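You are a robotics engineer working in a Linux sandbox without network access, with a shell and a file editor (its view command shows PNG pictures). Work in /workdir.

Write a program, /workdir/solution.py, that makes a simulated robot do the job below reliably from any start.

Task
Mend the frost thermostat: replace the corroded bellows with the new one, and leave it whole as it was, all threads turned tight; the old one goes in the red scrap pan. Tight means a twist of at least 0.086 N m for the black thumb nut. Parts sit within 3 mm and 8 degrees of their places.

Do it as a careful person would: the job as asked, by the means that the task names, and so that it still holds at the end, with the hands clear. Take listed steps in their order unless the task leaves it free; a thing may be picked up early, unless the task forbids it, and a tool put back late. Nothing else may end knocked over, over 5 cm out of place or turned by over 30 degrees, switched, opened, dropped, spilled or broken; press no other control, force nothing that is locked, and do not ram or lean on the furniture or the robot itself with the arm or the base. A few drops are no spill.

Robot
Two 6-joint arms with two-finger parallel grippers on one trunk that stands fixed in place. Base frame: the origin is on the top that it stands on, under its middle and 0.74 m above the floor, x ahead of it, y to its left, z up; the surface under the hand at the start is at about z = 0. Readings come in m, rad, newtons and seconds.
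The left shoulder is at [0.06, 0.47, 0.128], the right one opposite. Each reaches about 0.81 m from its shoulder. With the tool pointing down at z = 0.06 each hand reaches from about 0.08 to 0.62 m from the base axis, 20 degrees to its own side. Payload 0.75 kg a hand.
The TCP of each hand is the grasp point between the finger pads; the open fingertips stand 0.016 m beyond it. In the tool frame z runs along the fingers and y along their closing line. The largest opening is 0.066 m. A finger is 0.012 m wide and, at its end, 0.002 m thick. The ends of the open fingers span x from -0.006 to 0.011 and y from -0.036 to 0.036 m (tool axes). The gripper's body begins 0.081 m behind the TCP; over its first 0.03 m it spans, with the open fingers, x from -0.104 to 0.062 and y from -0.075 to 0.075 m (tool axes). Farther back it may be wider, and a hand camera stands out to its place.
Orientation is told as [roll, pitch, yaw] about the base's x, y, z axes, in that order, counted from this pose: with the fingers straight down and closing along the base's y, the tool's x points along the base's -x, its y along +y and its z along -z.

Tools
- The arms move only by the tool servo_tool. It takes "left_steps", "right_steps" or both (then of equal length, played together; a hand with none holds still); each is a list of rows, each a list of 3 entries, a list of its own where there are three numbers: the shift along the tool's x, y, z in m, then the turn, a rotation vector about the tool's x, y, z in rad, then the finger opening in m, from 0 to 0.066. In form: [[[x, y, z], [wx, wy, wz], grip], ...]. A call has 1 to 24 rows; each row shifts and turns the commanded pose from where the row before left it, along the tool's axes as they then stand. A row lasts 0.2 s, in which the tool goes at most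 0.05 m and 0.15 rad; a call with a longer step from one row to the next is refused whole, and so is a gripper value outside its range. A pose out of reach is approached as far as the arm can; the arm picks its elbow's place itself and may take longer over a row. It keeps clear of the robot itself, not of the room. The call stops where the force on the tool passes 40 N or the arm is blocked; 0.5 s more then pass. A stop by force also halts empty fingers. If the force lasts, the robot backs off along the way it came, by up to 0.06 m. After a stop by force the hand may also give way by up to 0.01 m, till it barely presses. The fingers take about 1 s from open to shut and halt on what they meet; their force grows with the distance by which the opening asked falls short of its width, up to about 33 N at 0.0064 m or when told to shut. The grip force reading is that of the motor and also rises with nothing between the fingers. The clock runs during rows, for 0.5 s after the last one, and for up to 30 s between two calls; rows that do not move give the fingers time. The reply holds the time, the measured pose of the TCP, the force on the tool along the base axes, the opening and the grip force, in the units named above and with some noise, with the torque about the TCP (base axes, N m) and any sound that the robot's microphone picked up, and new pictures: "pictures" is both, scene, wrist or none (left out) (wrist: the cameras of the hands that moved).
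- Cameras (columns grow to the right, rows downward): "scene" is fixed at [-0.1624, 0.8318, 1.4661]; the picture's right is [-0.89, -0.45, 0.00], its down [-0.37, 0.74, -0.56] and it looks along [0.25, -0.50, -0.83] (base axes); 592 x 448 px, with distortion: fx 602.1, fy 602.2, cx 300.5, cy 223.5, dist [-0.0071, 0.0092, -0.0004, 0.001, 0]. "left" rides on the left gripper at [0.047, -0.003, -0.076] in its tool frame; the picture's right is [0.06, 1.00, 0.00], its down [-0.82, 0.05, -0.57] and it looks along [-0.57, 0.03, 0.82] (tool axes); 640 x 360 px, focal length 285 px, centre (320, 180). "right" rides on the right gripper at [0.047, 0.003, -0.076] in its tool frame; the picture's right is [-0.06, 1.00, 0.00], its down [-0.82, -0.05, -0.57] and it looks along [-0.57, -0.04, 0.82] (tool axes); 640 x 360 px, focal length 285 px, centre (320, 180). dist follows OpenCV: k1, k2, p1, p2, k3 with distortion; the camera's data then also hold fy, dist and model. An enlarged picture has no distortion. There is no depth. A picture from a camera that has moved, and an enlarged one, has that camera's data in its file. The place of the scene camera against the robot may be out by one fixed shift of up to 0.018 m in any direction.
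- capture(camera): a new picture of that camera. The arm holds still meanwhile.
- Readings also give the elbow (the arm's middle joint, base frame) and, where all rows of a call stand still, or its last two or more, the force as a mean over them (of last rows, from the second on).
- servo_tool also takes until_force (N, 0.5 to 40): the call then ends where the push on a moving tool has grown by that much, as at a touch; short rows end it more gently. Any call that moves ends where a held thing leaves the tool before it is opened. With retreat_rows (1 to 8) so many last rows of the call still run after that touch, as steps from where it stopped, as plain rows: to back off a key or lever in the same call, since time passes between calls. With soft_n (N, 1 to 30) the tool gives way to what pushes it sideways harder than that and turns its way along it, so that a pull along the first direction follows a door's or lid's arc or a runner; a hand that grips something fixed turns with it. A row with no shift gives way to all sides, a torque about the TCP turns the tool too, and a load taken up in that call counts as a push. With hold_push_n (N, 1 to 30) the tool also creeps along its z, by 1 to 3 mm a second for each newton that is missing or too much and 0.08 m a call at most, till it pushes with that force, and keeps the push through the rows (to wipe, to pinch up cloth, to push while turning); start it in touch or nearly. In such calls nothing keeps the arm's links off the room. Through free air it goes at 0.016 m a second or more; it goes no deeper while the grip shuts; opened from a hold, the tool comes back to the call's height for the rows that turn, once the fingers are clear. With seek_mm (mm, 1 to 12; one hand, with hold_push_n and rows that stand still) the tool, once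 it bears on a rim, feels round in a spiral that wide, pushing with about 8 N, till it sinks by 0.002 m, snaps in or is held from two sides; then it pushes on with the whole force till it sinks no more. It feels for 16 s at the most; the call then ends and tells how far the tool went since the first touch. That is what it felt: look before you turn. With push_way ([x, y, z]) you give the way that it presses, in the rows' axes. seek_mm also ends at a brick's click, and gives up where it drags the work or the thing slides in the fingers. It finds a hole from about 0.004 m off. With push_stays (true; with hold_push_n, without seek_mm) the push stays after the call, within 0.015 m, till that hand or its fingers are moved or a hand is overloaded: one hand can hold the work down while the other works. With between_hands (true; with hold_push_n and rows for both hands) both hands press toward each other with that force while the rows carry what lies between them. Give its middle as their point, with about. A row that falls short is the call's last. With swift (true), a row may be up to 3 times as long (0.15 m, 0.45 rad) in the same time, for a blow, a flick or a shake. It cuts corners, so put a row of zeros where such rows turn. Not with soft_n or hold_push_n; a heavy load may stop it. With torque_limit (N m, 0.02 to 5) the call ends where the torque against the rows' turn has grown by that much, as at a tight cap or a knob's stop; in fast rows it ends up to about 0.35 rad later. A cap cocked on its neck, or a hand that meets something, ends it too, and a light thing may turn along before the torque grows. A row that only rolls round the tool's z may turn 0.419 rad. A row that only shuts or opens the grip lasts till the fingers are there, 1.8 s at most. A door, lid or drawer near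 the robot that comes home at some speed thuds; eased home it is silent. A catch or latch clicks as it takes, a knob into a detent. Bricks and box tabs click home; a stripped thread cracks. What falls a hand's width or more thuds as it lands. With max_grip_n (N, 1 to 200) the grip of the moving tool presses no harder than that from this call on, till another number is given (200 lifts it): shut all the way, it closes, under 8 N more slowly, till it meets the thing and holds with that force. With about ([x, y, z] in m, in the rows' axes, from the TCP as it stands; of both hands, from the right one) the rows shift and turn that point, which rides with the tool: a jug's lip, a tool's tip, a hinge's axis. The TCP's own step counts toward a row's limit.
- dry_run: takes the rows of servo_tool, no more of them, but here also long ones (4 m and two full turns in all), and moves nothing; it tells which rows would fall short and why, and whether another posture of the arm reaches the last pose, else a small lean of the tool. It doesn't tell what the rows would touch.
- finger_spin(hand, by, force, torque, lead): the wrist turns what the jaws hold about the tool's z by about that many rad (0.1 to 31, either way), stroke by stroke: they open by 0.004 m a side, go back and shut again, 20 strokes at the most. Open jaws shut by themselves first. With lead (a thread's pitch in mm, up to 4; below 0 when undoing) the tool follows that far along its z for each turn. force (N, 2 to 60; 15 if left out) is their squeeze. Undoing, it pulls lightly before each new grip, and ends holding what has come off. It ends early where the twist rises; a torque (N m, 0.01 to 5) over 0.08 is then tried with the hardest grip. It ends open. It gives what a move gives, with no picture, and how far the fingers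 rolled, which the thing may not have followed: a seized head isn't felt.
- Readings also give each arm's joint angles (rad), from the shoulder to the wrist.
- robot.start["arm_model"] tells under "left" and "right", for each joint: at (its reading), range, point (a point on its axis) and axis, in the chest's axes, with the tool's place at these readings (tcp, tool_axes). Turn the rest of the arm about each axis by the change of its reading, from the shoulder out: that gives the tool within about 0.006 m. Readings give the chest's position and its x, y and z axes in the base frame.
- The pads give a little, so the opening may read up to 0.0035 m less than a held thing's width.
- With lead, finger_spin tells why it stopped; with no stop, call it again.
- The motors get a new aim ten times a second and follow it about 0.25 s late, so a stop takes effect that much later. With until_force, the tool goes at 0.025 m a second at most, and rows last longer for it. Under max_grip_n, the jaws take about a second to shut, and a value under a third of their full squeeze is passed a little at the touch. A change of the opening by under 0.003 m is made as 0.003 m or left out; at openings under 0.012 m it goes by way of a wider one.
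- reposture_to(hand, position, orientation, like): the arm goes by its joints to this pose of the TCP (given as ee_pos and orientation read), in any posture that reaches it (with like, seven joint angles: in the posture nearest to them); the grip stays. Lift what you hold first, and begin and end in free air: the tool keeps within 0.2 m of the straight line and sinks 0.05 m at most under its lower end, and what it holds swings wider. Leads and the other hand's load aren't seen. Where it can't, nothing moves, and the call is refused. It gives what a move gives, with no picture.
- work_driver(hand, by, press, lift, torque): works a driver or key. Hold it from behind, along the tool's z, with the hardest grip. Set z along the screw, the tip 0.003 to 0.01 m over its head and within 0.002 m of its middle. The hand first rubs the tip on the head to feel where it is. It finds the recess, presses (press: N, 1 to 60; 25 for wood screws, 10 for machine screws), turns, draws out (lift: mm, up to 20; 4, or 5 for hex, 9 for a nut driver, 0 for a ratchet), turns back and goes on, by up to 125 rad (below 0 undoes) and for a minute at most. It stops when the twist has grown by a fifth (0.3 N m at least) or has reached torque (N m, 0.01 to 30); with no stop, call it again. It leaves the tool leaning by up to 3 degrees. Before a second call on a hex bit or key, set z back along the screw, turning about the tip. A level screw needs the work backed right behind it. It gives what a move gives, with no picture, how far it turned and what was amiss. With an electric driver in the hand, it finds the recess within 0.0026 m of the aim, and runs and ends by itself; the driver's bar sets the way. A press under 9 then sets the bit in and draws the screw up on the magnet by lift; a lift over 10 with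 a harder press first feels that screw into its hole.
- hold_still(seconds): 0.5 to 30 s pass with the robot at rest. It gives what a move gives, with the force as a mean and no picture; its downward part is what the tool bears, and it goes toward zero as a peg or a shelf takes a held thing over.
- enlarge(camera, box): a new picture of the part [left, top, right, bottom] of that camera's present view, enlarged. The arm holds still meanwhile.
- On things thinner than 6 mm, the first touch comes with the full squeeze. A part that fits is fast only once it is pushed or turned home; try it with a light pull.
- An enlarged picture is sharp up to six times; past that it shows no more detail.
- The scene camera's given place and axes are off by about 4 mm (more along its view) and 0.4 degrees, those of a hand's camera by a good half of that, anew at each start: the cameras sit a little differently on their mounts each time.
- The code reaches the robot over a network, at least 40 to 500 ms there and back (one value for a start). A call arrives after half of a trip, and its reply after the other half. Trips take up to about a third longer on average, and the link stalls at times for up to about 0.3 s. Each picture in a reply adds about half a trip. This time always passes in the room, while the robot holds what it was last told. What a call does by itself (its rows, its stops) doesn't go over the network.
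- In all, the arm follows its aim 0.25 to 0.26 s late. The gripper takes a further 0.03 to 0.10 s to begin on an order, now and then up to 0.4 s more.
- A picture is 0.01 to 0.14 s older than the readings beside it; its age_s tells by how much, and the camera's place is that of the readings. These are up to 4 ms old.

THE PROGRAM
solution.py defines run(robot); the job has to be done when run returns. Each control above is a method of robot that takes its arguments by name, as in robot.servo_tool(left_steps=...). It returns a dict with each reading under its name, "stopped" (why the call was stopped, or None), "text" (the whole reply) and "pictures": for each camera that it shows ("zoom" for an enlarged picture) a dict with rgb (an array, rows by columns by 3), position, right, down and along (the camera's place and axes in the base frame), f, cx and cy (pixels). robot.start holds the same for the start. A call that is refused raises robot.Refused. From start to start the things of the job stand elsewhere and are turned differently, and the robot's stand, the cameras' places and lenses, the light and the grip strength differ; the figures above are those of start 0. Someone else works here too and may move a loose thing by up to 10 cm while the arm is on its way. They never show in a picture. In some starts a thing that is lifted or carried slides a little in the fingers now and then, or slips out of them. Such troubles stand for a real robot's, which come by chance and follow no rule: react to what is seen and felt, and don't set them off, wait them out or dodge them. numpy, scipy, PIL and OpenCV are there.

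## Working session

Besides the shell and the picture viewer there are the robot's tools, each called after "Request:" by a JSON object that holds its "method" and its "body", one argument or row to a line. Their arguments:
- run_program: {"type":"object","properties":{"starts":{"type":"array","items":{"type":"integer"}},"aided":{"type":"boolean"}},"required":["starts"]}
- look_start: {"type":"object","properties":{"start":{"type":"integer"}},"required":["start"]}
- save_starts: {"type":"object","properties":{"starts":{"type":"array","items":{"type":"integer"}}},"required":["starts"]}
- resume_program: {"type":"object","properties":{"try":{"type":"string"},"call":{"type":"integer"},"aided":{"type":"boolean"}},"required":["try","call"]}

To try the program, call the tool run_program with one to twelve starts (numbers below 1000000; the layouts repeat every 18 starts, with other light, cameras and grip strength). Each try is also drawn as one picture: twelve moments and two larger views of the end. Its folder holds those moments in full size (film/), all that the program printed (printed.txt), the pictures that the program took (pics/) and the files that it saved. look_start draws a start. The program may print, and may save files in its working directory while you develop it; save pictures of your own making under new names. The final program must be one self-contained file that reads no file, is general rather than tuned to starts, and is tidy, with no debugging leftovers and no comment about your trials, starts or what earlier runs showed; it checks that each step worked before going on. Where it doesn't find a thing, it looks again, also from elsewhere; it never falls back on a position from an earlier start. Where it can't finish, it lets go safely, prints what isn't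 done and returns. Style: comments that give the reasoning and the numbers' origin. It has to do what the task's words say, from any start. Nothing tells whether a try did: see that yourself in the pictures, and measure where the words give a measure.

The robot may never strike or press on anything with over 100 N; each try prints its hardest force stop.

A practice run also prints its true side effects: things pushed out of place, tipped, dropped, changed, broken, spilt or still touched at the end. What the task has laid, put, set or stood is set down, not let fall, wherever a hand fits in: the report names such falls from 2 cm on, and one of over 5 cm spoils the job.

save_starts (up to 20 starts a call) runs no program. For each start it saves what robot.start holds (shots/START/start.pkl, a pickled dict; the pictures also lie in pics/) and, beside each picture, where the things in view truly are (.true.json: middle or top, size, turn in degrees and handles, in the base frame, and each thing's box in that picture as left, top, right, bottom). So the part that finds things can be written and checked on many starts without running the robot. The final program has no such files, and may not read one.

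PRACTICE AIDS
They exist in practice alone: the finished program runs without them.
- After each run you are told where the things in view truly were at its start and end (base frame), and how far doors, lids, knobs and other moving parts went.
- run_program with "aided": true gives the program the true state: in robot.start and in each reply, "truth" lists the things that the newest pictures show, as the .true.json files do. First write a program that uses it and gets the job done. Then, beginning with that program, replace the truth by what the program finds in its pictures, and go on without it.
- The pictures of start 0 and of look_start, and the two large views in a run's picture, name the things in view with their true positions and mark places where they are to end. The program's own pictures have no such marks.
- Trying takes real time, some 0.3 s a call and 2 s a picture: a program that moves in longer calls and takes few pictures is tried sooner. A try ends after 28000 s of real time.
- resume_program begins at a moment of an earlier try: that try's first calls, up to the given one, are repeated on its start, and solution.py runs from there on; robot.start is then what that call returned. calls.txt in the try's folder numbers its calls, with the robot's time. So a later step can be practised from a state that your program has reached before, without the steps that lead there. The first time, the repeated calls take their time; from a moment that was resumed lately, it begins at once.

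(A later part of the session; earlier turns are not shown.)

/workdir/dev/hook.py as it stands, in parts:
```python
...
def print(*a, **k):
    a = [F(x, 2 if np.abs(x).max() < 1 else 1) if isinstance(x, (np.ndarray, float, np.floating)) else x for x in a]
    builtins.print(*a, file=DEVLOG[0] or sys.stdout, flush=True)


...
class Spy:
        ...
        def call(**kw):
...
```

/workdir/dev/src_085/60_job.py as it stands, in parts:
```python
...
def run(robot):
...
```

```bash
cd /workdir && cat src/20_vision.py
```

```text
# ---------------------------------------------------------------- shapes and how they look

# Each colour as the cameras mostly show it, and how far its three tones (see below) stray with the light.
COLOURS = dict(table=((82, 98, 68), (0.6, 0.09, 0.14)), black=((50, 46, 42), (0.4, 0.09, 0.12)),
               grey=((78, 73, 70), (0.35, 0.09, 0.12)), white=((205, 195, 175), (0.27, 0.11, 0.14)),
               red=((180, 42, 32), (0.6, 0.5, 0.4)), green=((45, 130, 52), (0.6, 0.35, 0.2)),
               brass=((195, 145, 48), (0.45, 0.2, 0.25)), rust=((85, 64, 42), (0.4, 0.16, 0.16)),
               jet=((20, 19, 17), (0.3, 0.09, 0.12)), printed=((225, 218, 205), (0.25, 0.11, 0.14)))
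NAMES = list(COLOURS)
TABLE, GREEN, PRINTED = NAMES.index("table"), NAMES.index("green"), NAMES.index("printed")
DULL = len(NAMES)        # mirrors its surroundings or hardly shows: it hides things but gives no edges


def tone(rgb):
    """Brightness and two hues, on a log scale so that shade only shifts the first."""
    r, g, b = np.moveaxis(np.log(np.asarray(rgb, np.float32) + 20), -1, 0)
    return np.stack([(r + g + b) / 3, 1.6 * (r - g), b - (r + g) / 2], -1)


TONES = np.vstack([tone([rgb for rgb, _ in COLOURS.values()]), np.zeros(3)])


class Solid:
    """An upright box or cylinder between two corners. Chamfers or flutes make its edges vague by `blur`; all in mm."""

    def __init__(self, is_round, colour, low, high, facing=None, blur=0.0):
        self.is_round, self.colour, self.facing, self.blur = is_round, NAMES.index(colour) if colour else DULL, facing, blur * MM
        self.low, self.high = np.array(low) * MM, np.array(high) * MM
        self.middle, self.half = (self.low + self.high) / 2, (self.high - self.low) / 2

    def hit(self, eye, rays):
        """How far along each ray it is met (inf if never), and on which face."""
        a, b = (self.low - eye) / rays, (self.high - eye) / rays
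        near, far = np.minimum(a, b), np.maximum(a, b)
        if self.is_round:
            c = eye[:2] - self.middle[:2]
            A, B = (rays[:, :2] ** 2).sum(1), rays[:, :2] @ c
            root = np.sqrt(np.maximum(B * B - A * (c @ c - self.half[0] ** 2), 0))
            near[:, :2], far[:, :2] = ((-B - root) / A)[:, None], ((-B + root) / A)[:, None]
        depth = near.max(1)
        return np.where((depth < far.min(1)) & (depth > 0), depth, np.inf), near.argmax(1)

    def outline(self, eye, step):
        """Points along every line that may show as an edge, each with the line's direction."""
        lines, parts = [], []
        if self.is_round:
            radius, to_eye = self.half[0], eye[:2] - self.middle[:2]
            turns = np.linspace(0, 2 * np.pi, max(10, int(2 * np.pi * radius / step)), endpoint=False)
            ring = np.c_[np.cos(turns), np.sin(turns), 0 * turns]
            for z in (1, -1) if self.half[2] > 0.2 * MM else (1,):
                parts.append(np.c_[self.middle + (ring + [0, 0, z]) * self.half, np.cross([0, 0, 1], ring)])
            if norm(to_eye) > radius:
                for turn in np.arctan2(to_eye[1], to_eye[0]) + np.array([1, -1]) * np.arccos(radius / norm(to_eye)):
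                    lines.append(([np.cos(turn), np.sin(turn), 0], 2))
        else:
            lines = [(np.roll([0, u, v], axis), axis) for axis in range(3) for u in (-1, 1) for v in (-1, 1)]
        for centre, axis in lines:
            count, along = int(2 * self.half[axis] / step), np.eye(3)[axis]
            spread = (2 * np.arange(count)[:, None] + 1) / max(count, 1) - 1
            parts.append(np.c_[self.middle + (centre + spread * along) * self.half, np.tile(along, (count, 1))])
        return np.vstack(parts)

    def distance(self, points):
        out = np.abs(points - self.middle)
        if self.is_round:
            out = np.stack([np.hypot(out[..., 0], out[..., 1]), out[..., 2]], -1) - self.half[1:]
        else:
            out = out - self.half
        return np.linalg.norm(np.maximum(out, 0), axis=-1) + np.minimum(out.max(-1), 0)


def box(colour, x0, x1, y0, y1, z0, z1, facing=None):
    return Solid(False, colour, (x0, y0, z0), (x1, y1, z1), facing)


def disc(colour, radius, z0, z1, x=0.0, y=0.0, blur=0.0):
    return Solid(True, colour, (x - radius, y - radius, z0), (x + radius, y + radius, z1), blur=blur)


def lit(solids, T):
    """Bright metal is white only while it faces up."""
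    return [solid for solid in solids if solid.facing is None or T[2, :3] @ solid.facing > 0.6]


def cast(shapes, rays):
    """Depth, colour and face number of what rays from the origin meet among (solids, pose) pairs."""
    depth, colour, face = np.full(len(rays), np.inf), np.zeros(len(rays), int), np.full(len(rays), -1)
    length = (rays ** 2).sum(1)
    for i, (solids, T) in enumerate(shapes):
        eye, turned = inv(T)[:3, 3], rays @ T[:3, :3] + 1e-12
        for k, solid in enumerate(solids):
            way = solid.middle - eye
            near = np.flatnonzero((turned @ way) ** 2 >= (way @ way - solid.half @ solid.half) * length)
            if len(near):
                here, side = solid.hit(eye, turned[near])
                nearer = here < depth[near]
                near = near[nearer]
                depth[near], colour[near], face[near] = here[nearer], solid.colour, 4 * (100 * i + k) + side[nearer]
    return depth, colour, face


def twisted(T, twist):
    """A pose after a small shift and turn along its own axes."""
    return T @ pose(rot(twist[3:]), twist[:3])


class Picture:
    def __init__(self, data):
        rgb, self.f = data["rgb"], data["f"]
        self.centre = np.array([data["cx"], data["cy"]]) - 0.5       # pixel 0 covers 0 to 1
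        if "dist" in data:
            K = np.array([[self.f, 0, self.centre[0]], [0, self.f, self.centre[1]], [0, 0, 1]])
            rgb = cv2.undistort(rgb, K, np.asarray(data["dist"], float))
        self.rgb, self.size = rgb, np.array(rgb.shape[1::-1])
        self.tone = tone(cv2.GaussianBlur(rgb.astype(np.float32), (0, 0), 0.6))
        self.hidden = np.zeros(rgb.shape[:2], np.uint8)
        axes = np.c_[data["right"], data["down"], data["along"]]
        self.told = pose(Rotation.from_matrix(axes).as_matrix(), data["position"])

    def pixels(self, points):
        return points[..., :2] / np.maximum(points[..., 2:], 1e-3) * self.f + self.centre

    def rays(self, pixels):
        return np.c_[(pixels - self.centre) / self.f, np.ones(len(pixels))]

    def hide(self, points):
        """Leave out what lies behind the hull of these points (camera axes)."""
        cv2.fillConvexPoly(self.hidden, cv2.convexHull(self.pixels(points).clip(-5000, 5000).astype(np.int32)), 1)

    def shows(self, pixels):
        u, v = np.moveaxis(np.clip(pixels, 0, self.size - 1).astype(int), -1, 0)
        return ((pixels > 3) & (pixels < self.size - 4)).all(-1) & (self.hidden[v, u] == 0)

    @cached_property
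    def likeness(self):
        """For each pixel and colour, 0 to 1: how well they agree. The green top shows the camera's colour cast."""
        tones = self.tone[self.hidden == 0]
        top = tones[(np.abs(tones - TONES[TABLE]) < [0.6, 0.18, 0.2]).all(1)]
        cast_off = (np.median(top, 0) - TONES[TABLE]) * [0.5, 1, 1] if len(top) > 5000 else 0
        layers = [1 / (1 + (((self.tone - cast_off - middle) / spread) ** 2).sum(-1) ** 2 / 25)
                  for middle, (_, spread) in zip(TONES, COLOURS.values())]
        # Unlike a white wall, printed paper has strokes on it.
        kernel = np.ones((17, 17))
        paper = cv2.morphologyEx(layers[PRINTED], cv2.MORPH_CLOSE, kernel) * (self.hidden == 0)
        strokes = (cv2.morphologyEx(self.tone[..., 0], cv2.MORPH_BLACKHAT, kernel) > 0.2) * (paper > 0.5)
        layers[PRINTED] = paper * np.minimum(cv2.blur(np.float32(strokes), (41, 41)) / 0.08, 1)
        return np.float32(layers + [0 * layers[0]]) * (self.hidden == 0)

    def edges(self, shapes, index):
        """The visible edge points of one shape: place on it, pixel, normal, the step in tone to expect, and its blur in pixels."""
        solids, T = shapes[index]
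        eye = inv(T)[:3, 3]
        step = 3.5 * norm(eye) / self.f
        found = [(k, solid.outline(eye, step)[:0 if solid.colour == DULL else None]) for k, solid in enumerate(solids)]
        lines = np.vstack([points for _, points in found])
        owner = 100 * index + np.concatenate([np.full(len(points), k) for k, points in found])
        seen = apply(T, lines[:, :3])
        at = self.pixels(seen)
        along = (self.pixels(apply(T, lines[:, :3] + 1e-4 * lines[:, 3:])) - at) / 1e-4
        length = np.linalg.norm(along, axis=1)
        keep = (seen[:, 2] > 0.02) & self.shows(at) & (length * seen[:, 2] > 0.3 * self.f)
        points, at, owner, seen = lines[keep, :3], at[keep], owner[keep], seen[keep]
        normal = along[keep, ::-1] * [-1, 1] / length[keep, None]
        depth, colour, face = (a.reshape(4, -1) for a in cast(
            shapes, self.rays(np.vstack([at + k * normal for k in (-0.1, 0.1, -1.8, 1.8)]))))
        keep = ((depth[:2].min(0) > seen[:, 2] - 0.8 * MM) & (face[0] != face[1]) & (face[:2] // 4 == owner).any(0)
                & (colour[:2] == colour[2:]).all(0))
        # Where a mirroring face borders on a coloured one, the edge shows but its step is unknown.
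        contrast = (TONES[colour[1]] - TONES[colour[0]]) * (colour[:2] != DULL).all(0)[:, None]
        blur = np.array([solid.blur for solid in solids])[owner % 100] * self.f / seen[:, 2]
        return points[keep], at[keep], normal[keep], contrast[keep], blur[keep]

    def filled(self, shapes, count, skin):
        """How well the colours agree inside the first count shapes, which lie about the points of this skin on the first."""
        at = self.pixels(apply(shapes[0][1], skin))
        grid = np.stack(np.meshgrid(*np.linspace(at.min(0), at.max(0), 24).T), -1).reshape(-1, 2)
        _, colour, face = cast(shapes, self.rays(grid))
        inside = (face >= 0) & (face // 4 < 100 * count) & (colour != DULL) & self.shows(grid)
        u, v = grid[inside].astype(int).T
        return self.likeness[colour[inside], v, u].sum() / (inside.sum() + 1)

    def profiles(self, at, normal, contrast, reach):
        """How strongly the expected step shows across each edge, at every half pixel up to reach."""
        steps = np.arange(-reach - 1, reach + 1.1, 0.5)
        line = at[:, None] + normal[:, None] * steps[:, None]
        tones = 0
        for k in (-1.2, 0, 1.2):
            grid = (line + k * (normal[:, ::-1] * [1, -1])[:, None]).astype(np.float32)
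            tones = tones + cv2.remap(self.tone, grid, None, cv2.INTER_LINEAR, borderMode=cv2.BORDER_REPLICATE) / 3
        change, size = tones[:, 4:] - tones[:, :-4], np.linalg.norm(contrast, axis=1)[:, None]
        # Shade and gloss can turn a step in brightness round; the step in hue remains.
        signed = np.maximum(*(np.einsum("nsc,nc->ns", change, way / np.maximum(np.linalg.norm(way, axis=1), 0.3)[:, None])
                              for way in (contrast, contrast * [0, 1, 1])))
        return steps[2:-2], np.maximum(np.where(size > 0.2, signed, 0.4 * np.linalg.norm(change, axis=2)), 0)

    def slopes(self, T, points, normal):
        """How many pixels each edge moves along its normal for a twist of the shape."""
        seen = apply(T, points)
        across = np.c_[normal, -(normal * seen[:, :2]).sum(1) / seen[:, 2]] * self.f / seen[:, 2:] @ T[:3, :3]
        return np.c_[across, np.cross(points, across)]


def best_on_grid(J, doubt, steps, strength):
    """Try all values of the three twists that move the edges most, so that no near-by edge misleads the fit."""
    root = np.linalg.cholesky(doubt)
    power, ways = np.linalg.eigh(root.T @ J.T @ J @ root / len(J))
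    ranges = [np.linspace(-3.2, 3.2, 2 * min(int(2.2 * np.sqrt(max(p, 0))), 13) + 1) for p in power[-3:]]
    grid = np.stack(np.meshgrid(*[r if len(r) > 1 else [0.0] for r in ranges]), -1).reshape(-1, 3)
    twists = grid @ (root @ ways[:, -3:]).T
    some = np.arange(0, len(J), 1 + len(J) // 200)
    value = cv2.blur(cv2.dilate(strength[some], np.ones((1, 3))), (3, 1))
    index = np.clip((twists @ J[some].T - steps[0]) * 2 + 0.5, 0, len(steps) - 1).astype(int)
    return twists[np.argmax(value[np.arange(len(some)), index].mean(1) - 0.002 * (grid ** 2).sum(1))]


def agreement(normals, found, unseen):
    """The share of the edges that were found, in the direction where it is worst; it is `unseen` where there are none.

    Something that has slid along its length still matches with its long sides; this does not let it pass.
    """
    everything = normals.T @ normals + 4 * np.eye(2)
    return float(np.linalg.eigvals(np.linalg.solve(everything, normals.T * found @ normals + 4 * unseen * np.eye(2))).real.min())


def track(picture, shapes, count, doubt, unseen):
    """Fit the first count shapes to the picture; the others only hide them.

    Returns their twists, the information that the picture gives on these, and how well the picture shows
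    the edges between like colours (which are faint) and those between unlike ones.
    """
    twist, prior, reach = np.zeros(6 * count), np.linalg.inv(doubt), None
    for _ in range(3):
        now = [(solids, twisted(T, twist[6 * i:6 * i + 6]) if i < count else T) for i, (solids, T) in enumerate(shapes)]
        found = [picture.edges(now, i) for i in range(count)]
        if sum(len(edges[0]) for edges in found) < 8:
            return 0 * twist, 0 * doubt, 0.0, unseen
        J = block_diag(*[picture.slopes(now[i][1], found[i][0], found[i][2]) for i in range(count)])
        first = reach is None
        reach = int(np.clip(2 + 4 * np.sqrt((J @ doubt * J).sum(1).mean()), 3, 40)) if first else max(2, min(reach // 2, 5))
        _, at, normal, contrast, blur = (np.concatenate(column) for column in zip(*found))
        steps, step = picture.profiles(at, normal, contrast, max(reach, int(2 * blur.max()) + 1))
        strength = step ** 2 / (step ** 2 + 0.1 ** 2) * np.sqrt(np.minimum(step / 0.6, 1))
        change = best_on_grid(J, doubt, steps, strength.astype(np.float32)) if first and reach > 4 else 0 * twist
        left, middle, right = step[:, :-2], step[:, 1:-1], step[:, 2:]
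        places = steps[1:-1] + np.clip(0.25 * (left - right) / np.minimum(left - 2 * middle + right, -1e-9), -0.25, 0.25)
        strength = strength[:, 1:-1] * ((middle >= left) & (middle > right))
        rows, sure = np.arange(len(J)), np.linalg.norm(contrast, axis=1) > 0.2
        for width in np.geomspace(min(0.6 * reach, 2.5), 0.8, 4):
            width = np.hypot(width, blur)
            likely = strength * np.exp(-0.5 * ((places - (J @ change)[:, None]) / width[:, None]) ** 2)
            best = likely.argmax(1)
            weight = likely[rows, best] / (likely[rows, best] + 0.1)
            weighted = J.T * weight * np.where(sure, 1, 0.3) / (2 * width) ** 2    # neighbours share their errors
            information = weighted @ J
            change = np.linalg.solve(information + prior, weighted @ places[rows, best] - prior @ twist)
        twist = twist + change
    picture.last = found, places[rows, best] - J @ change, weight * np.where(sure, 1, 0.3), J  # DEV
    return twist, information, weight[~sure].sum() / ((~sure).sum() + 4), agreement(normal[sure], weight[sure] > 0.45, unseen)


def surface(shapes, xy, side=1):
    """The height (-1 where there is none) and the colour of the shapes' top at these places; with side -1, their depth from below."""
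    eye = pose(rot([np.pi * (side > 0), 0, 0]), (0, 0, 100.0 * side))       # from this far the rays are all but parallel
    rays = apply(inv(eye), np.c_[xy.reshape(-1, 2), np.zeros(xy.size // 2)])
    depth, colour, _ = cast([(solids, inv(eye) @ T) for solids, T in shapes], rays / rays[:, 2:])
    return np.where(np.isfinite(depth), 100.0 - depth, -1).reshape(xy.shape[:-1]), colour.reshape(xy.shape[:-1])


def pattern(shapes, size):
    """Points on top of the shapes with their colours, and a ring round them at the heights of their underside and top."""
    grid = np.arange(-8.5, 9) * size / 14
    xy = np.stack(np.meshgrid(grid, grid), -1)
    shapes = [([solid for solid in solids if solid.colour != DULL], T) for solids, T in shapes]
    (top, colour), (minus_bottom, _) = surface(shapes, xy), surface(shapes, xy, -1)
    rim, minus_foot = cv2.dilate(top, np.ones((3, 3))), cv2.dilate(minus_bottom, np.ones((3, 3)))
    inside, ring = top > -1, (top == -1) & (rim > -1)
    return np.c_[xy[inside], top[inside]], colour[inside], np.c_[xy[ring], -minus_foot[ring]], np.c_[xy[ring], rim[ring]]


def vote(views, shapes, size, centre, radius, ground, turns, allowed):
    """Search round centre for where the colours in (picture, camera pose) views fit the shapes, at so many turns.

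    They rest on the table or on top of the ground shapes.
    Returns the best few as (fit, pose); each plain view adds about 0.8 to the fit.
    """
    top, colour, low_ring, high_ring = pattern(shapes, size)
    main = np.bincount(colour).argmax()
    share = 1 / np.sqrt(np.bincount(colour)[colour])      # a small patch of another colour tells much
    normal = np.r_[-np.linalg.lstsq(top[:, :2] - top[:, :2].mean(0), top[:, 2], rcond=None)[0], 1]
    normal, maps = normal / norm(normal), []
    for picture, _ in views:
        like, visible = picture.likeness, picture.hidden == 0
        maps.append((np.pad(like - like[TABLE] - 0.15 * visible, ((0, 0), (1, 1), (1, 1))),
                     np.pad(np.maximum(like[TABLE], like[GREEN] * (main != GREEN)) - like[main] - 0.4 * visible, 1)))

    def on_ground(places):
        return np.c_[places, np.maximum(surface(ground, places[:, :2])[0], 0)]

    def placed(places, points):
        x, y, yaw, z = places.T[..., None]
        return np.stack([x + np.cos(yaw) * points[:, 0] - np.sin(yaw) * points[:, 1],
                         y + np.sin(yaw) * points[:, 0] + np.cos(yaw) * points[:, 1], z + points[:, 2]], -1)

    def lookup(picture, C, points):
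        u, v = np.moveaxis(np.clip(picture.pixels(apply(inv(C), points)) + 1.5, 0, picture.size + 1).astype(int), -1, 0)
        return v, u

    def fit(places, some=slice(None)):
        places = on_ground(places)
        tops, *rings = (placed(places, points[some]) for points in (top, low_ring, high_ring))
        middle, tip = np.moveaxis(placed(places, top.mean(0) + [0 * normal, normal]), 1, 0)
        total = 0
        for (picture, C), (inside, around) in zip(views, maps):
            # Seen edge on, a face would fit into any sliver of its colour.
            squarely = ((tip - middle) * (C[:3, 3] - middle)).sum(1) / np.linalg.norm(C[:3, 3] - middle, axis=1)
            total += np.clip(squarely / 0.6, 0, 1) * (inside[(colour[some], *lookup(picture, C, tops))] @ share[some] / share[some].sum()
                                                      + 0.6 * np.maximum(*(around[lookup(picture, C, ring)] for ring in rings)).mean(1))
        return total

    def grid(reach, step, angles):
        line = np.arange(-np.floor(reach / step), np.floor(reach / step) + 1) * step
        return np.stack(np.meshgrid(line, line, np.unique(angles)), -1).reshape(-1, 3)

    step, turn = min(size / 7, 0.03), 2 * np.pi / turns
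    places = grid(radius, step, np.arange(turns) * turn) + np.r_[centre, 0]
    places = places[(np.hypot(*(places[:, :2] - centre).T) < radius) & allowed(places)]
    scores = np.concatenate([fit(part, slice(0, None, 3)) for part in np.array_split(places, 1 + len(places) // 4000)])
    results = []
    for _ in range(5):
        best = places[scores.argmax()]
        scores[(np.hypot(*(places - best)[:, :2].T) < 0.3 * size) & (np.abs(wrap(places[:, 2] - best[2], np.pi / 2)) < 25 * DEG)] = -np.inf
        for fine in (3, 8):
            near = best + grid(2.01 / fine * step, step / fine, np.arange(-2, 3) * turn / fine * (turns > 1))
            near_scores = fit(near)
            best = near[np.argmax(near_scores - 0.01 * np.hypot(*(near - best)[:, :2].T) / size)]
        results.append((near_scores.max(), flat(*on_ground(best[None])[0])))
    return sorted(results, key=lambda result: -result[0])
```

Request:
{"method": "run_program", "body": {
  "starts": [2022,2023,2024,2025,2026,2027,2028,2029,2030,2031,2032,2033]
}}

```text
start 2022: the program ran to its end; ended at 1564 s after 748 calls; force stops 0; side effects: none; picture: runs/085_start2022/film.png
truly, at the start (base frame, m): thermostat wall plate middle [0.177, -0.027, 0.025], turned 50.0 degrees; new bellows middle [0.116, -0.241, 0.015], turned 99.0 degrees; vented cover middle [0.177, -0.027, 0.034], turned 50.0 degrees; temperature knob middle [0.182, -0.021, 0.067], turned 50.0 degrees; red scrap pan top [0.06, 0.27, 0.004], turned 90.0 degrees; spares tray middle [0.116, -0.241, 0.012], turned 99.0 degrees; scrap pan middle [0.06, 0.27, 0.015], turned 90.0 degrees
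truly, at the end (base frame, m): thermostat wall plate middle [0.176, -0.025, 0.025], turned 52.0 degrees; new bellows middle [0.182, -0.019, 0.022], turned 59.0 degrees; switch bridge middle [0.181, -0.02, 0.05], turned 51.0 degrees; vented cover middle [0.176, -0.025, 0.034], turned 52.0 degrees; temperature knob middle [0.181, -0.019, 0.067], turned 52.0 degrees; corroded bellows middle [0.062, 0.269, 0.015], turned 30.0 degrees; red scrap pan top [0.06, 0.27, 0.004], turned 90.0 degrees; spares tray middle [0.116, -0.241, 0.012], turned 99.0 degrees; scrap pan middle [0.06, 0.27, 0.015], turned 90.0 degrees
The thermostat is mended.

start 2023: the program ran to its end; ended at 1355 s after 720 calls; force stops 1, the hardest at 40 N; side effects: none; picture: runs/085_start2023/film.png
truly, at the start (base frame, m): thermostat wall plate middle [0.341, -0.087, 0.025], turned -46.0 degrees; new bellows middle [0.198, 0.044, 0.015], turned -96.0 degrees; vented cover middle [0.341, -0.087, 0.034], turned -46.0 degrees; temperature knob middle [0.346, -0.092, 0.067], turned -46.0 degrees; red scrap pan top [0.17, -0.135, 0.004], turned 146.0 degrees; leaflet middle [0.559, 0.028, 0.133], turned -85.0 degrees; spares tray middle [0.198, 0.044, 0.012], turned -96.0 degrees; scrap pan middle [0.17, -0.135, 0.015], turned 146.0 degrees
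truly, at the end (base frame, m): thermostat wall plate middle [0.34, -0.104, 0.025], turned -51.0 degrees; new bellows middle [0.345, -0.11, 0.022], turned -88.0 degrees; vented cover middle [0.34, -0.104, 0.034], turned -51.0 degrees; temperature knob middle [0.345, -0.111, 0.067], turned -49.0 degrees; corroded bellows middle [0.169, -0.133, 0.015], turned -64.0 degrees; red scrap pan top [0.17, -0.135, 0.004], turned 145.0 degrees; scrap pan middle [0.17, -0.135, 0.015], turned 145.0 degrees
The thermostat is mended.

start 2024: the program ran to its end; ended at 1564 s after 803 calls; force stops 0; side effects: none; picture: runs/085_start2024/film.png
truly, at the start (base frame, m): thermostat wall plate middle [0.387, -0.002, 0.025], turned -109.0 degrees; new bellows middle [0.203, 0.208, 0.015], turned -76.0 degrees; vented cover middle [0.387, -0.002, 0.034], turned -109.0 degrees; temperature knob middle [0.385, -0.009, 0.067], turned -109.0 degrees; red scrap pan top [0.29, -0.27, 0.004], turned -90.0 degrees; scrap pan middle [0.29, -0.27, 0.015], turned -90.0 degrees; spares tray middle [0.203, 0.208, 0.012], turned -76.0 degrees; leaflet middle [0.613, -0.101, 0.133], turned -85.0 degrees
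truly, at the end (base frame, m): thermostat wall plate middle [0.388, -0.001, 0.025], turned -108.0 degrees; black thumb nut middle [0.398, 0.028, 0.046], turned 132.0 degrees; vented cover middle [0.388, -0.001, 0.034], turned -108.0 degrees; temperature knob middle [0.386, -0.008, 0.067], turned -109.0 degrees; corroded bellows middle [0.29, -0.261, 0.015], turned 149.0 degrees; red scrap pan top [0.29, -0.27, 0.004], turned -90.0 degrees; scrap pan middle [0.29, -0.27, 0.015], turned -90.0 degrees; spares tray middle [0.203, 0.208, 0.012], turned -76.0 degrees
The thermostat is mended.

start 2025: the program ran to its end; ended at 2352 s after 1157 calls; force stops 0; side effects: none; picture: runs/085_start2025/film.png
truly, at the start (base frame, m): thermostat wall plate middle [0.125, -0.053, 0.025], turned 77.0 degrees; new bellows middle [0.107, -0.276, 0.015], turned 69.0 degrees; vented cover middle [0.125, -0.053, 0.034], turned 77.0 degrees; temperature knob middle [0.127, -0.045, 0.067], turned 77.0 degrees; red scrap pan top [0.06, 0.27, 0.004], turned 90.0 degrees; spares tray middle [0.107, -0.276, 0.012], turned 69.0 degrees; scrap pan middle [0.06, 0.27, 0.015], turned 90.0 degrees
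truly, at the end (base frame, m): thermostat wall plate middle [0.131, -0.051, 0.025], turned 78.0 degrees; switch bridge middle [0.133, -0.043, 0.05], turned 78.0 degrees; black thumb nut middle [0.14, -0.006, 0.046], turned 63.0 degrees; vented cover middle [0.131, -0.051, 0.034], turned 78.0 degrees; temperature knob middle [0.132, -0.043, 0.067], turned 77.0 degrees; corroded bellows middle [0.059, 0.271, 0.015], turned 91.0 degrees; red scrap pan top [0.06, 0.27, 0.004], turned 90.0 degrees; spares tray middle [0.107, -0.276, 0.012], turned 69.0 degrees; scrap pan middle [0.06, 0.27, 0.015], turned 90.0 degrees
The thermostat is mended.

start 2026: the simulator could not run this start; take another

start 2027: the program ran to its end; ended at 1536 s after 677 calls; force stops 0; side effects: none; picture: runs/085_start2027/film.png
truly, at the start (base frame, m): thermostat wall plate middle [0.303, -0.076, 0.025], turned -116.0 degrees; new bellows middle [0.255, 0.163, 0.015], turned -92.0 degrees; vented cover middle [0.303, -0.076, 0.034], turned -116.0 degrees; temperature knob middle [0.299, -0.083, 0.067], turned -116.0 degrees; red scrap pan top [0.29, -0.37, 0.004], turned -90.0 degrees; scrap pan middle [0.29, -0.37, 0.015], turned -90.0 degrees; leaflet middle [0.551, -0.139, 0.133], turned -103.0 degrees; spares tray middle [0.255, 0.163, 0.012], turned -92.0 degrees
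truly, at the end (base frame, m): thermostat wall plate middle [0.303, -0.081, 0.025], turned -119.0 degrees; new bellows middle [0.3, -0.088, 0.022], turned -59.0 degrees; switch bridge middle [0.299, -0.088, 0.05], turned -119.0 degrees; black thumb nut middle [0.317, -0.055, 0.046], turned -108.0 degrees; black thumb nut middle [0.281, -0.122, 0.046], turned -110.0 degrees; vented cover middle [0.303, -0.081, 0.034], turned -119.0 degrees; temperature knob middle [0.299, -0.088, 0.067], turned -118.0 degrees; corroded bellows middle [0.29, -0.368, 0.015], turned -150.0 degrees; red scrap pan top [0.29, -0.37, 0.004], turned -90.0 degrees; scrap pan middle [0.29, -0.37, 0.015], turned -90.0 degrees; spares tray middle [0.255, 0.163, 0.012], turned -92.0 degrees
The thermostat is mended.

start 2028: the program ran to its end; ended at 1446 s after 727 calls; force stops 0; side effects: none; picture: runs/085_start2028/film.png
truly, at the start (base frame, m): thermostat wall plate middle [0.176, 0.023, 0.025], turned -116.0 degrees; new bellows middle [0.068, 0.279, 0.015], turned -67.0 degrees; vented cover middle [0.176, 0.023, 0.034], turned -116.0 degrees; temperature knob middle [0.173, 0.016, 0.067], turned -116.0 degrees; red scrap pan top [0.09, -0.22, 0.004], turned -90.0 degrees; leaflet middle [0.379, -0.003, 0.133], turned -88.0 degrees; scrap pan middle [0.09, -0.22, 0.015], turned -90.0 degrees; spares tray middle [0.068, 0.279, 0.012], turned -67.0 degrees
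truly, at the end (base frame, m): thermostat wall plate middle [0.176, 0.026, 0.025], turned -116.0 degrees; switch bridge middle [0.172, 0.018, 0.05], turned -117.0 degrees; black thumb nut middle [0.189, 0.052, 0.046], turned -173.0 degrees; vented cover middle [0.176, 0.026, 0.034], turned -117.0 degrees; temperature knob middle [0.172, 0.018, 0.067], turned -118.0 degrees; corroded bellows middle [0.092, -0.219, 0.015], turned -90.0 degrees; red scrap pan top [0.09, -0.22, 0.004], turned -90.0 degrees; spares tray middle [0.068, 0.279, 0.012], turned -67.0 degrees; scrap pan middle [0.09, -0.22, 0.015], turned -90.0 degrees
The thermostat is mended.

start 2029: the program ran to its end; ended at 1353 s after 690 calls; force stops 0; side effects: none; picture: runs/085_start2029/film.png
truly, at the start (base frame, m): thermostat wall plate middle [0.26, -0.099, 0.025], turned -76.0 degrees; new bellows middle [0.159, 0.18, 0.015], turned -76.0 degrees; vented cover middle [0.26, -0.099, 0.034], turned -76.0 degrees; temperature knob middle [0.262, -0.107, 0.067], turned -76.0 degrees; red scrap pan top [0.24, -0.32, 0.004], turned -90.0 degrees; leaflet middle [0.477, -0.041, 0.133], turned -85.0 degrees; scrap pan middle [0.24, -0.32, 0.015], turned -90.0 degrees; spares tray middle [0.159, 0.18, 0.012], turned -76.0 degrees
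truly, at the end (base frame, m): thermostat wall plate middle [0.258, -0.1, 0.025], turned -76.0 degrees; new bellows middle [0.26, -0.107, 0.022], turned -1.0 degrees; switch bridge middle [0.259, -0.107, 0.05], turned -76.0 degrees; black thumb nut middle [0.269, -0.144, 0.046], turned -25.0 degrees; vented cover middle [0.258, -0.1, 0.034], turned -76.0 degrees; temperature knob middle [0.26, -0.108, 0.067], turned -74.0 degrees; corroded bellows middle [0.237, -0.315, 0.015], turned -90.0 degrees; red scrap pan top [0.24, -0.32, 0.004], turned -90.0 degrees; scrap pan middle [0.24, -0.32, 0.015], turned -90.0 degrees; spares tray middle [0.159, 0.18, 0.012], turned -76.0 degrees
The thermostat is mended.

start 2030: the program ran to its end; ended at 1322 s after 686 calls; force stops 0; side effects: none; picture: runs/085_start2030/film.png
truly, at the start (base frame, m): thermostat wall plate middle [0.287, 0.075, 0.025], turned -112.0 degrees; new bellows middle [0.076, 0.241, 0.015], turned -69.0 degrees; vented cover middle [0.287, 0.075, 0.034], turned -112.0 degrees; temperature knob middle [0.284, 0.067, 0.067], turned -112.0 degrees; red scrap pan top [0.14, -0.17, 0.004], turned -90.0 degrees; leaflet middle [0.529, 0.179, 0.133], turned -92.0 degrees; scrap pan middle [0.14, -0.17, 0.015], turned -90.0 degrees; spares tray middle [0.076, 0.241, 0.012], turned -69.0 degrees
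truly, at the end (base frame, m): thermostat wall plate middle [0.28, 0.081, 0.025], turned -114.0 degrees; new bellows middle [0.277, 0.073, 0.022], turned -64.0 degrees; vented cover middle [0.28, 0.081, 0.034], turned -114.0 degrees; temperature knob middle [0.277, 0.073, 0.067], turned -116.0 degrees; corroded bellows middle [0.144, -0.17, 0.015], turned -1.0 degrees; red scrap pan top [0.14, -0.17, 0.004], turned -90.0 degrees; spares tray middle [0.076, 0.241, 0.012], turned -69.0 degrees; scrap pan middle [0.14, -0.17, 0.015], turned -90.0 degrees; leaflet middle [0.529, 0.179, 0.133], turned -92.0 degrees
The thermostat is mended.

start 2031: the program ran to its end; ended at 1238 s after 672 calls; force stops 0; side effects: none; picture: runs/085_start2031/film.png
truly, at the start (base frame, m): thermostat wall plate middle [0.244, -0.035, 0.025], turned -137.0 degrees; new bellows middle [0.19, 0.2, 0.015], turned -105.0 degrees; vented cover middle [0.244, -0.035, 0.034], turned -137.0 degrees; temperature knob middle [0.238, -0.041, 0.067], turned -137.0 degrees; red scrap pan top [0.29, -0.32, 0.004], turned -90.0 degrees; spares tray middle [0.19, 0.2, 0.012], turned -105.0 degrees; scrap pan middle [0.29, -0.32, 0.015], turned -90.0 degrees; leaflet middle [0.58, -0.111, 0.133], turned -85.0 degrees
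truly, at the end (base frame, m): thermostat wall plate middle [0.237, -0.044, 0.025], turned -138.0 degrees; new bellows middle [0.231, -0.05, 0.022], turned -153.0 degrees; black thumb nut middle [0.26, -0.024, 0.046], turned -170.0 degrees; black thumb nut middle [0.203, -0.075, 0.046], turned -171.0 degrees; vented cover middle [0.237, -0.044, 0.034], turned -137.0 degrees; temperature knob middle [0.232, -0.05, 0.067], turned -138.0 degrees; corroded bellows middle [0.289, -0.317, 0.015], turned -150.0 degrees; red scrap pan top [0.29, -0.32, 0.004], turned -90.0 degrees; scrap pan middle [0.29, -0.32, 0.015], turned -90.0 degrees; spares tray middle [0.19, 0.2, 0.012], turned -105.0 degrees
The thermostat is mended.

start 2032: the program ran to its end; ended at 1359 s after 723 calls; force stops 0; side effects: none; picture: runs/085_start2032/film.png
truly, at the start (base frame, m): thermostat wall plate middle [0.289, -0.1, 0.025], turned -85.0 degrees; new bellows middle [0.422, 0.217, 0.015], turned -54.0 degrees; vented cover middle [0.289, -0.1, 0.034], turned -85.0 degrees; temperature knob middle [0.289, -0.108, 0.067], turned -85.0 degrees; red scrap pan top [0.29, -0.32, 0.004], turned -90.0 degrees; scrap pan middle [0.29, -0.32, 0.015], turned -90.0 degrees; spares tray middle [0.422, 0.217, 0.012], turned -54.0 degrees; leaflet middle [0.589, -0.123, 0.133], turned -109.0 degrees
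truly, at the end (base frame, m): thermostat wall plate middle [0.278, -0.111, 0.025], turned -84.0 degrees; new bellows middle [0.279, -0.119, 0.022], turned -18.0 degrees; black thumb nut middle [0.275, -0.081, 0.046], turned -73.0 degrees; black thumb nut middle [0.283, -0.157, 0.046], turned -79.0 degrees; vented cover middle [0.278, -0.111, 0.034], turned -84.0 degrees; temperature knob middle [0.279, -0.119, 0.067], turned -85.0 degrees; corroded bellows middle [0.289, -0.319, 0.015], turned -119.0 degrees; red scrap pan top [0.29, -0.32, 0.004], turned -90.0 degrees; scrap pan middle [0.29, -0.32, 0.015], turned -90.0 degrees; spares tray middle [0.422, 0.217, 0.012], turned -54.0 degrees
The thermostat is mended.

start 2033: the program ran to its end; ended at 1734 s after 944 calls; force stops 0; side effects: none; picture: runs/085_start2033/film.png
truly, at the start (base frame, m): thermostat wall plate middle [0.137, -0.024, 0.025], turned 168.0 degrees; new bellows middle [0.019, -0.232, 0.015], turned 104.0 degrees; vented cover middle [0.137, -0.024, 0.034], turned 168.0 degrees; temperature knob middle [0.129, -0.022, 0.067], turned 168.0 degrees; scrap pan middle [0.06, 0.17, 0.015], turned 90.0 degrees; spares tray middle [0.019, -0.232, 0.012], turned 104.0 degrees
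truly, at the end (base frame, m): thermostat wall plate middle [0.138, -0.02, 0.025], turned 168.0 degrees; vented cover middle [0.138, -0.02, 0.034], turned 168.0 degrees; temperature knob middle [0.13, -0.019, 0.067], turned 166.0 degrees; corroded bellows middle [0.061, 0.17, 0.015], turned 120.0 degrees; red scrap pan top [0.06, 0.17, 0.004], turned 90.0 degrees; spares tray middle [0.019, -0.232, 0.012], turned 104.0 degrees; scrap pan middle [0.06, 0.17, 0.015], turned 90.0 degrees
The thermostat is mended.
```

```bash
cd /workdir; ls runs/085_start2023 runs/085_start2023/film; head -5 runs/085_start2023/calls.txt | cut -c1-300; for d in runs/085_start20*; do [ -f $d/calls.txt ] || continue; echo "== $d  left-the-tool $(grep -c 'left the tool' $d/calls.txt) thud $(grep -c thud $d/calls.txt) crack $(grep -c crack $d/calls.txt) snap $(grep -c snap $d/calls.txt) pop $(grep -c pop $d/calls.txt) torque $(grep -c 'torque grew' $d/calls.txt) hold_still $(grep -c hold_still $d/calls.txt) enlarge $(grep -c enlarge $d/calls.txt)"; done
```

```text
runs/085_start2023:
calls.txt
film
film.png
pics
printed.txt
solution.py

runs/085_start2023/film:
00_0s.png
01_38s.png
02_90s.png
03_132s.png
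04_217s.png
05_319s.png
06_492s.png
07_681s.png
08_843s.png
09_990s.png
10_1222s.png
11_1355s.png
1 5.3 s servo_tool
2 7.3 s servo_tool
3 12.6 s servo_tool
4 12.7 s capture
5 12.9 s capture
== runs/085_start2022  left-the-tool 0 thud 0 crack 0 snap 0 pop 0 torque 0 hold_still 0 enlarge 1
== runs/085_start2023  left-the-tool 0 thud 0 crack 0 snap 0 pop 0 torque 0 hold_still 2 enlarge 3
== runs/085_start2024  left-the-tool 0 thud 0 crack 0 snap 0 pop 0 torque 0 hold_still 2 enlarge 5
== runs/085_start2025  left-the-tool 0 thud 0 crack 0 snap 0 pop 0 torque 0 hold_still 6 enlarge 25
== runs/085_start2027  left-the-tool 0 thud 0 crack 0 snap 0 pop 0 torque 0 hold_still 1 enlarge 2
== runs/085_start2028  left-the-tool 0 thud 0 crack 0 snap 0 pop 0 torque 0 hold_still 2 enlarge 3
== runs/085_start2029  left-the-tool 0 thud 0 crack 0 snap 0 pop 0 torque 0 hold_still 0 enlarge 1
== runs/085_start2030  left-the-tool 0 thud 0 crack 0 snap 0 pop 0 torque 0 hold_still 0 enlarge 1
== runs/085_start2031  left-the-tool 0 thud 0 crack 0 snap 0 pop 0 torque 0 hold_still 0 enlarge 1
== runs/085_start2032  left-the-tool 0 thud 0 crack 0 snap 0 pop 0 torque 0 hold_still 0 enlarge 2
== runs/085_start2033  left-the-tool 0 thud 0 crack 0 snap 0 pop 0 torque 0 hold_still 1 enlarge 2
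```

View /workdir/runs/085_start2025/film.png

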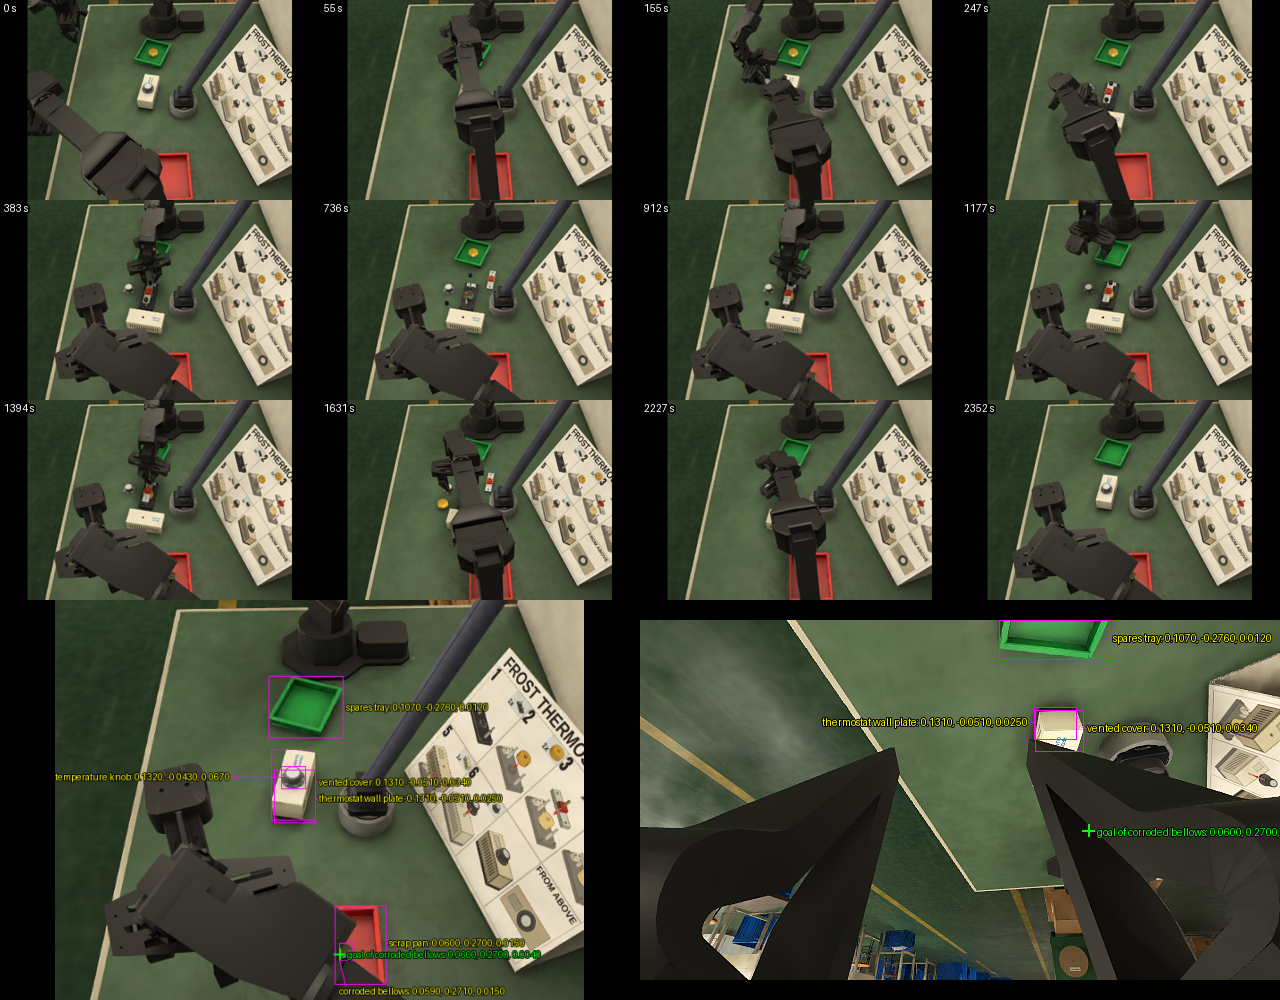

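View /workdir/runs/085_start2023/film.png

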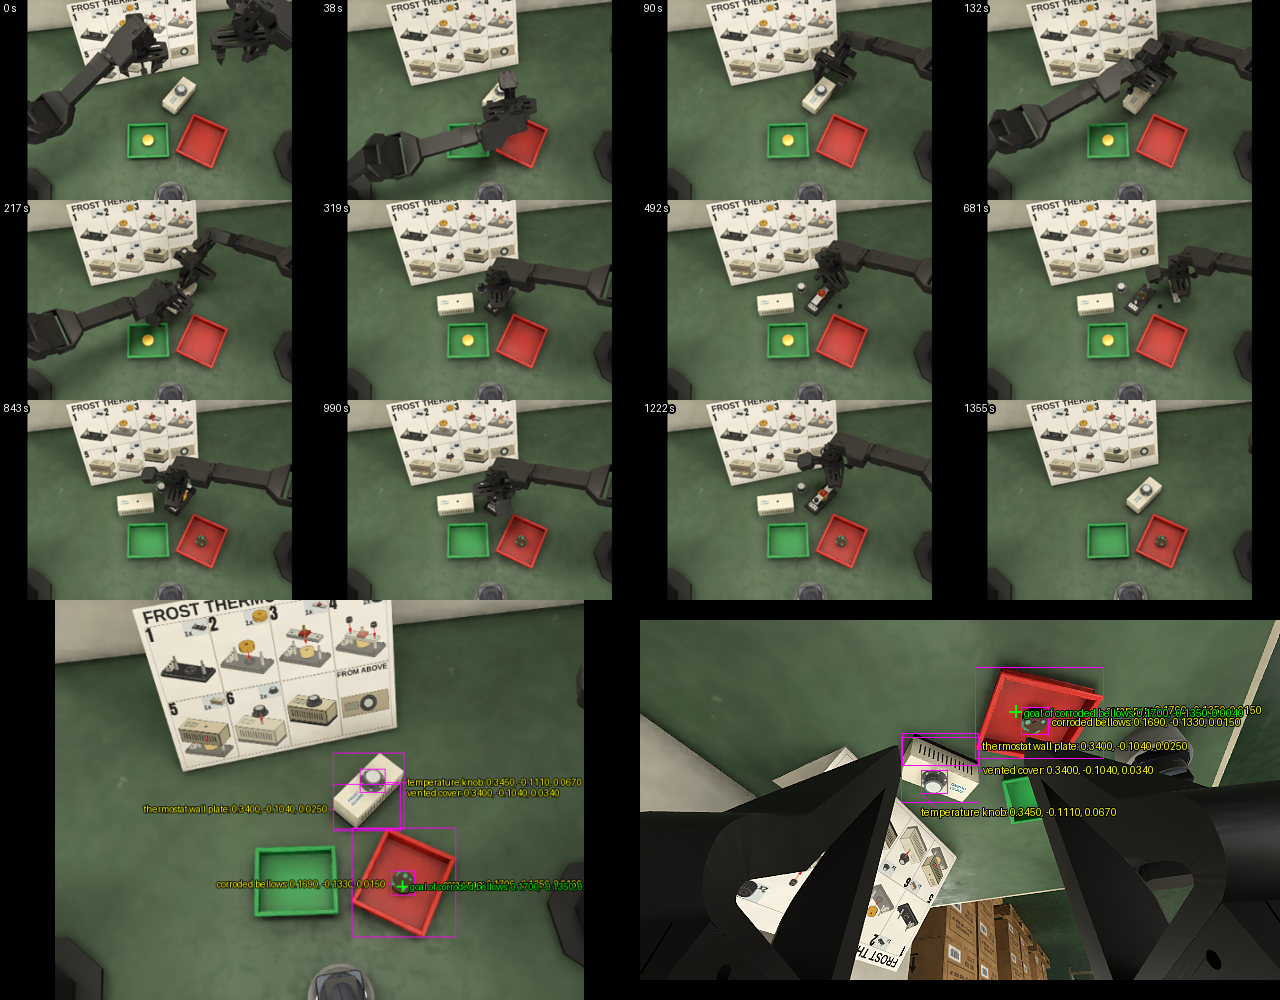

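```bash
cd /workdir && ls runs/085_start2025/pics | head -8; ls runs/085_start2025/pics | wc -l; cat runs/085_start2025/pics/$(ls runs/085_start2025/pics | grep json | sed -n 5p) | head -c 600; echo; cat dev/mont.py; for d in runs/085_start20*; do [ -f $d/calls.txt ] || continue; echo "== $d: $(grep -h 'hold_still' $d/calls.txt | cut -d' ' -f1,2 | tr '\n' ';')  repost: $(grep -h 'reposture' $d/calls.txt | cut -d' ' -f1 | tr '\n' ' ')"; done; awk '{print $4}' runs/085_start2023/calls.txt | sort | uniq -c; awk 'NF>4' runs/085_start20*/calls.txt | head
```

```text
000_left.json
000_left.png
000_right.json
000_right.png
000_scene.json
000_scene.png
007_scene.json
007_scene.png
612
{"position": [0.177, 0.406, 0.3928], "right": [0.9484, 0.3173, -0.0068], "down": [0.2051, -0.5965, 0.776], "along": [0.2421, -0.7373, -0.6307], "f": 285.3, "cx": 320.0, "cy": 180.0, "age_s": 0.022}
import sys
from PIL import Image, ImageDraw
# usage: mont.py out cols [scale] files...
out=sys.argv[1]; cols=int(sys.argv[2]); sc=float(sys.argv[3]); fs=sys.argv[4:]
ims=[Image.open(f).convert('RGB') for f in fs]
ims=[i.resize((int(i.width*sc),int(i.height*sc)),Image.LANCZOS) for i in ims]
w=max(i.width for i in ims);h=max(i.height for i in ims)
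W=Image.new('RGB',(w*cols,h*((len(ims)+cols-1)//cols)))
for k,i in enumerate(ims):
    ImageDraw.Draw(i).text((3,3),fs[k].split('/')[-1],fill=(255,255,0))
    W.paste(i,((k%cols)*w,(k//cols)*h))
W.save(out)
== runs/085_start2022:   repost: 8 17 522 524 678 711 
== runs/085_start2023: 360 725.5;653 1249.7;  repost: 7 16 357 526 638 658 676 719 
== runs/085_start2024: 380 803.9;444 914.9;  repost: 8 17 348 569 571 724 753 
== runs/085_start2025: 553 1113.2;623 1290.3;636 1321.6;641 1330.0;644 1336.8;779 1614.2;  repost: 20 22 526 571 783 985 987 1096 1111 1130 
== runs/085_start2027: 9 31.7;  repost: 6 20 506 621 
== runs/085_start2028: 409 834.7;422 857.9;  repost: 7 16 419 541 543 657 661 
== runs/085_start2029:   repost: 7 16 525 631 
== runs/085_start2030:   repost: 8 17 500 619 
== runs/085_start2031:   repost: 7 9 18 504 614 
== runs/085_start2032:   repost: 24 26 368 406 544 666 
== runs/085_start2033: 896 1648.1;  repost: 20 22 90 698 863 893 
    161 capture
      3 enlarge
      2 hold_still
      8 reposture_to
    546 servo_tool
```

```bash
cd /workdir && cat > dev/around.py <<'E'
# pictures round the recoveries of a clean run: python3 dev/around.py out start:call[:before:after] ...
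import sys,glob,os,subprocess
fs=[]
for a in sys.argv[2:]:
    s,c,*r=map(int,a.split(':')); b,f=r or (2,2)
    d=glob.glob('/workdir/runs/*_start%d'%s)[-1]
    P=sorted(glob.glob(d+'/pics/*.png'),key=lambda p:int(os.path.basename(p).split('_')[0]))
    n=lambda p:int(os.path.basename(p).split('_')[0])
    fs+=[p for p in P if n(p)<=c][-b:]+[p for p in P if n(p)>c][:f]
    print(s,[os.path.basename(p) for p in fs[-b-f:]])
subprocess.run(['python3','/workdir/dev/mont.py',sys.argv[1],'4','0.6']+fs)
E
ls runs/085_start2023/pics | grep png | tr '\n' ' ' | cut -c1-400; echo; python3 dev/around.py /tmp/m1.jpg 2023:360 2023:653 2024:380 2024:444 2028:409 2028:422 2033:896
```

```text
000_left.png 000_right.png 000_scene.png 006_scene.png 007_left.png 008_right.png 012_left.png 015_left.png 019_left.png 024_right.png 027_right.png 029_right.png 034_left.png 035_left.png 036_zoom.png 041_right.png 044_right.png 056_left.png 058_left.png 060_left.png 063_left.png 083_left.png 088_left.png 097_left.png 099_left.png 102_left.png 112_right.png 115_right.png 136_left.png 141_left.png

2023 ['352_right.png', '360_right.png', '366_right.png', '368_right.png']
2023 ['646_right.png', '650_right.png', '657_right.png', '662_right.png']
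2024 ['377_right.png', '380_right.png', '383_right.png', '387_right.png']
2024 ['440_right.png', '443_left.png', '450_left.png', '452_left.png']
2028 ['404_right.png', '407_left.png', '416_left.png', '418_left.png']
2028 ['418_left.png', '421_left.png', '425_left.png', '429_left.png']
2033 ['890_right.png', '896_right.png', '900_right.png', '907_right.png']
```

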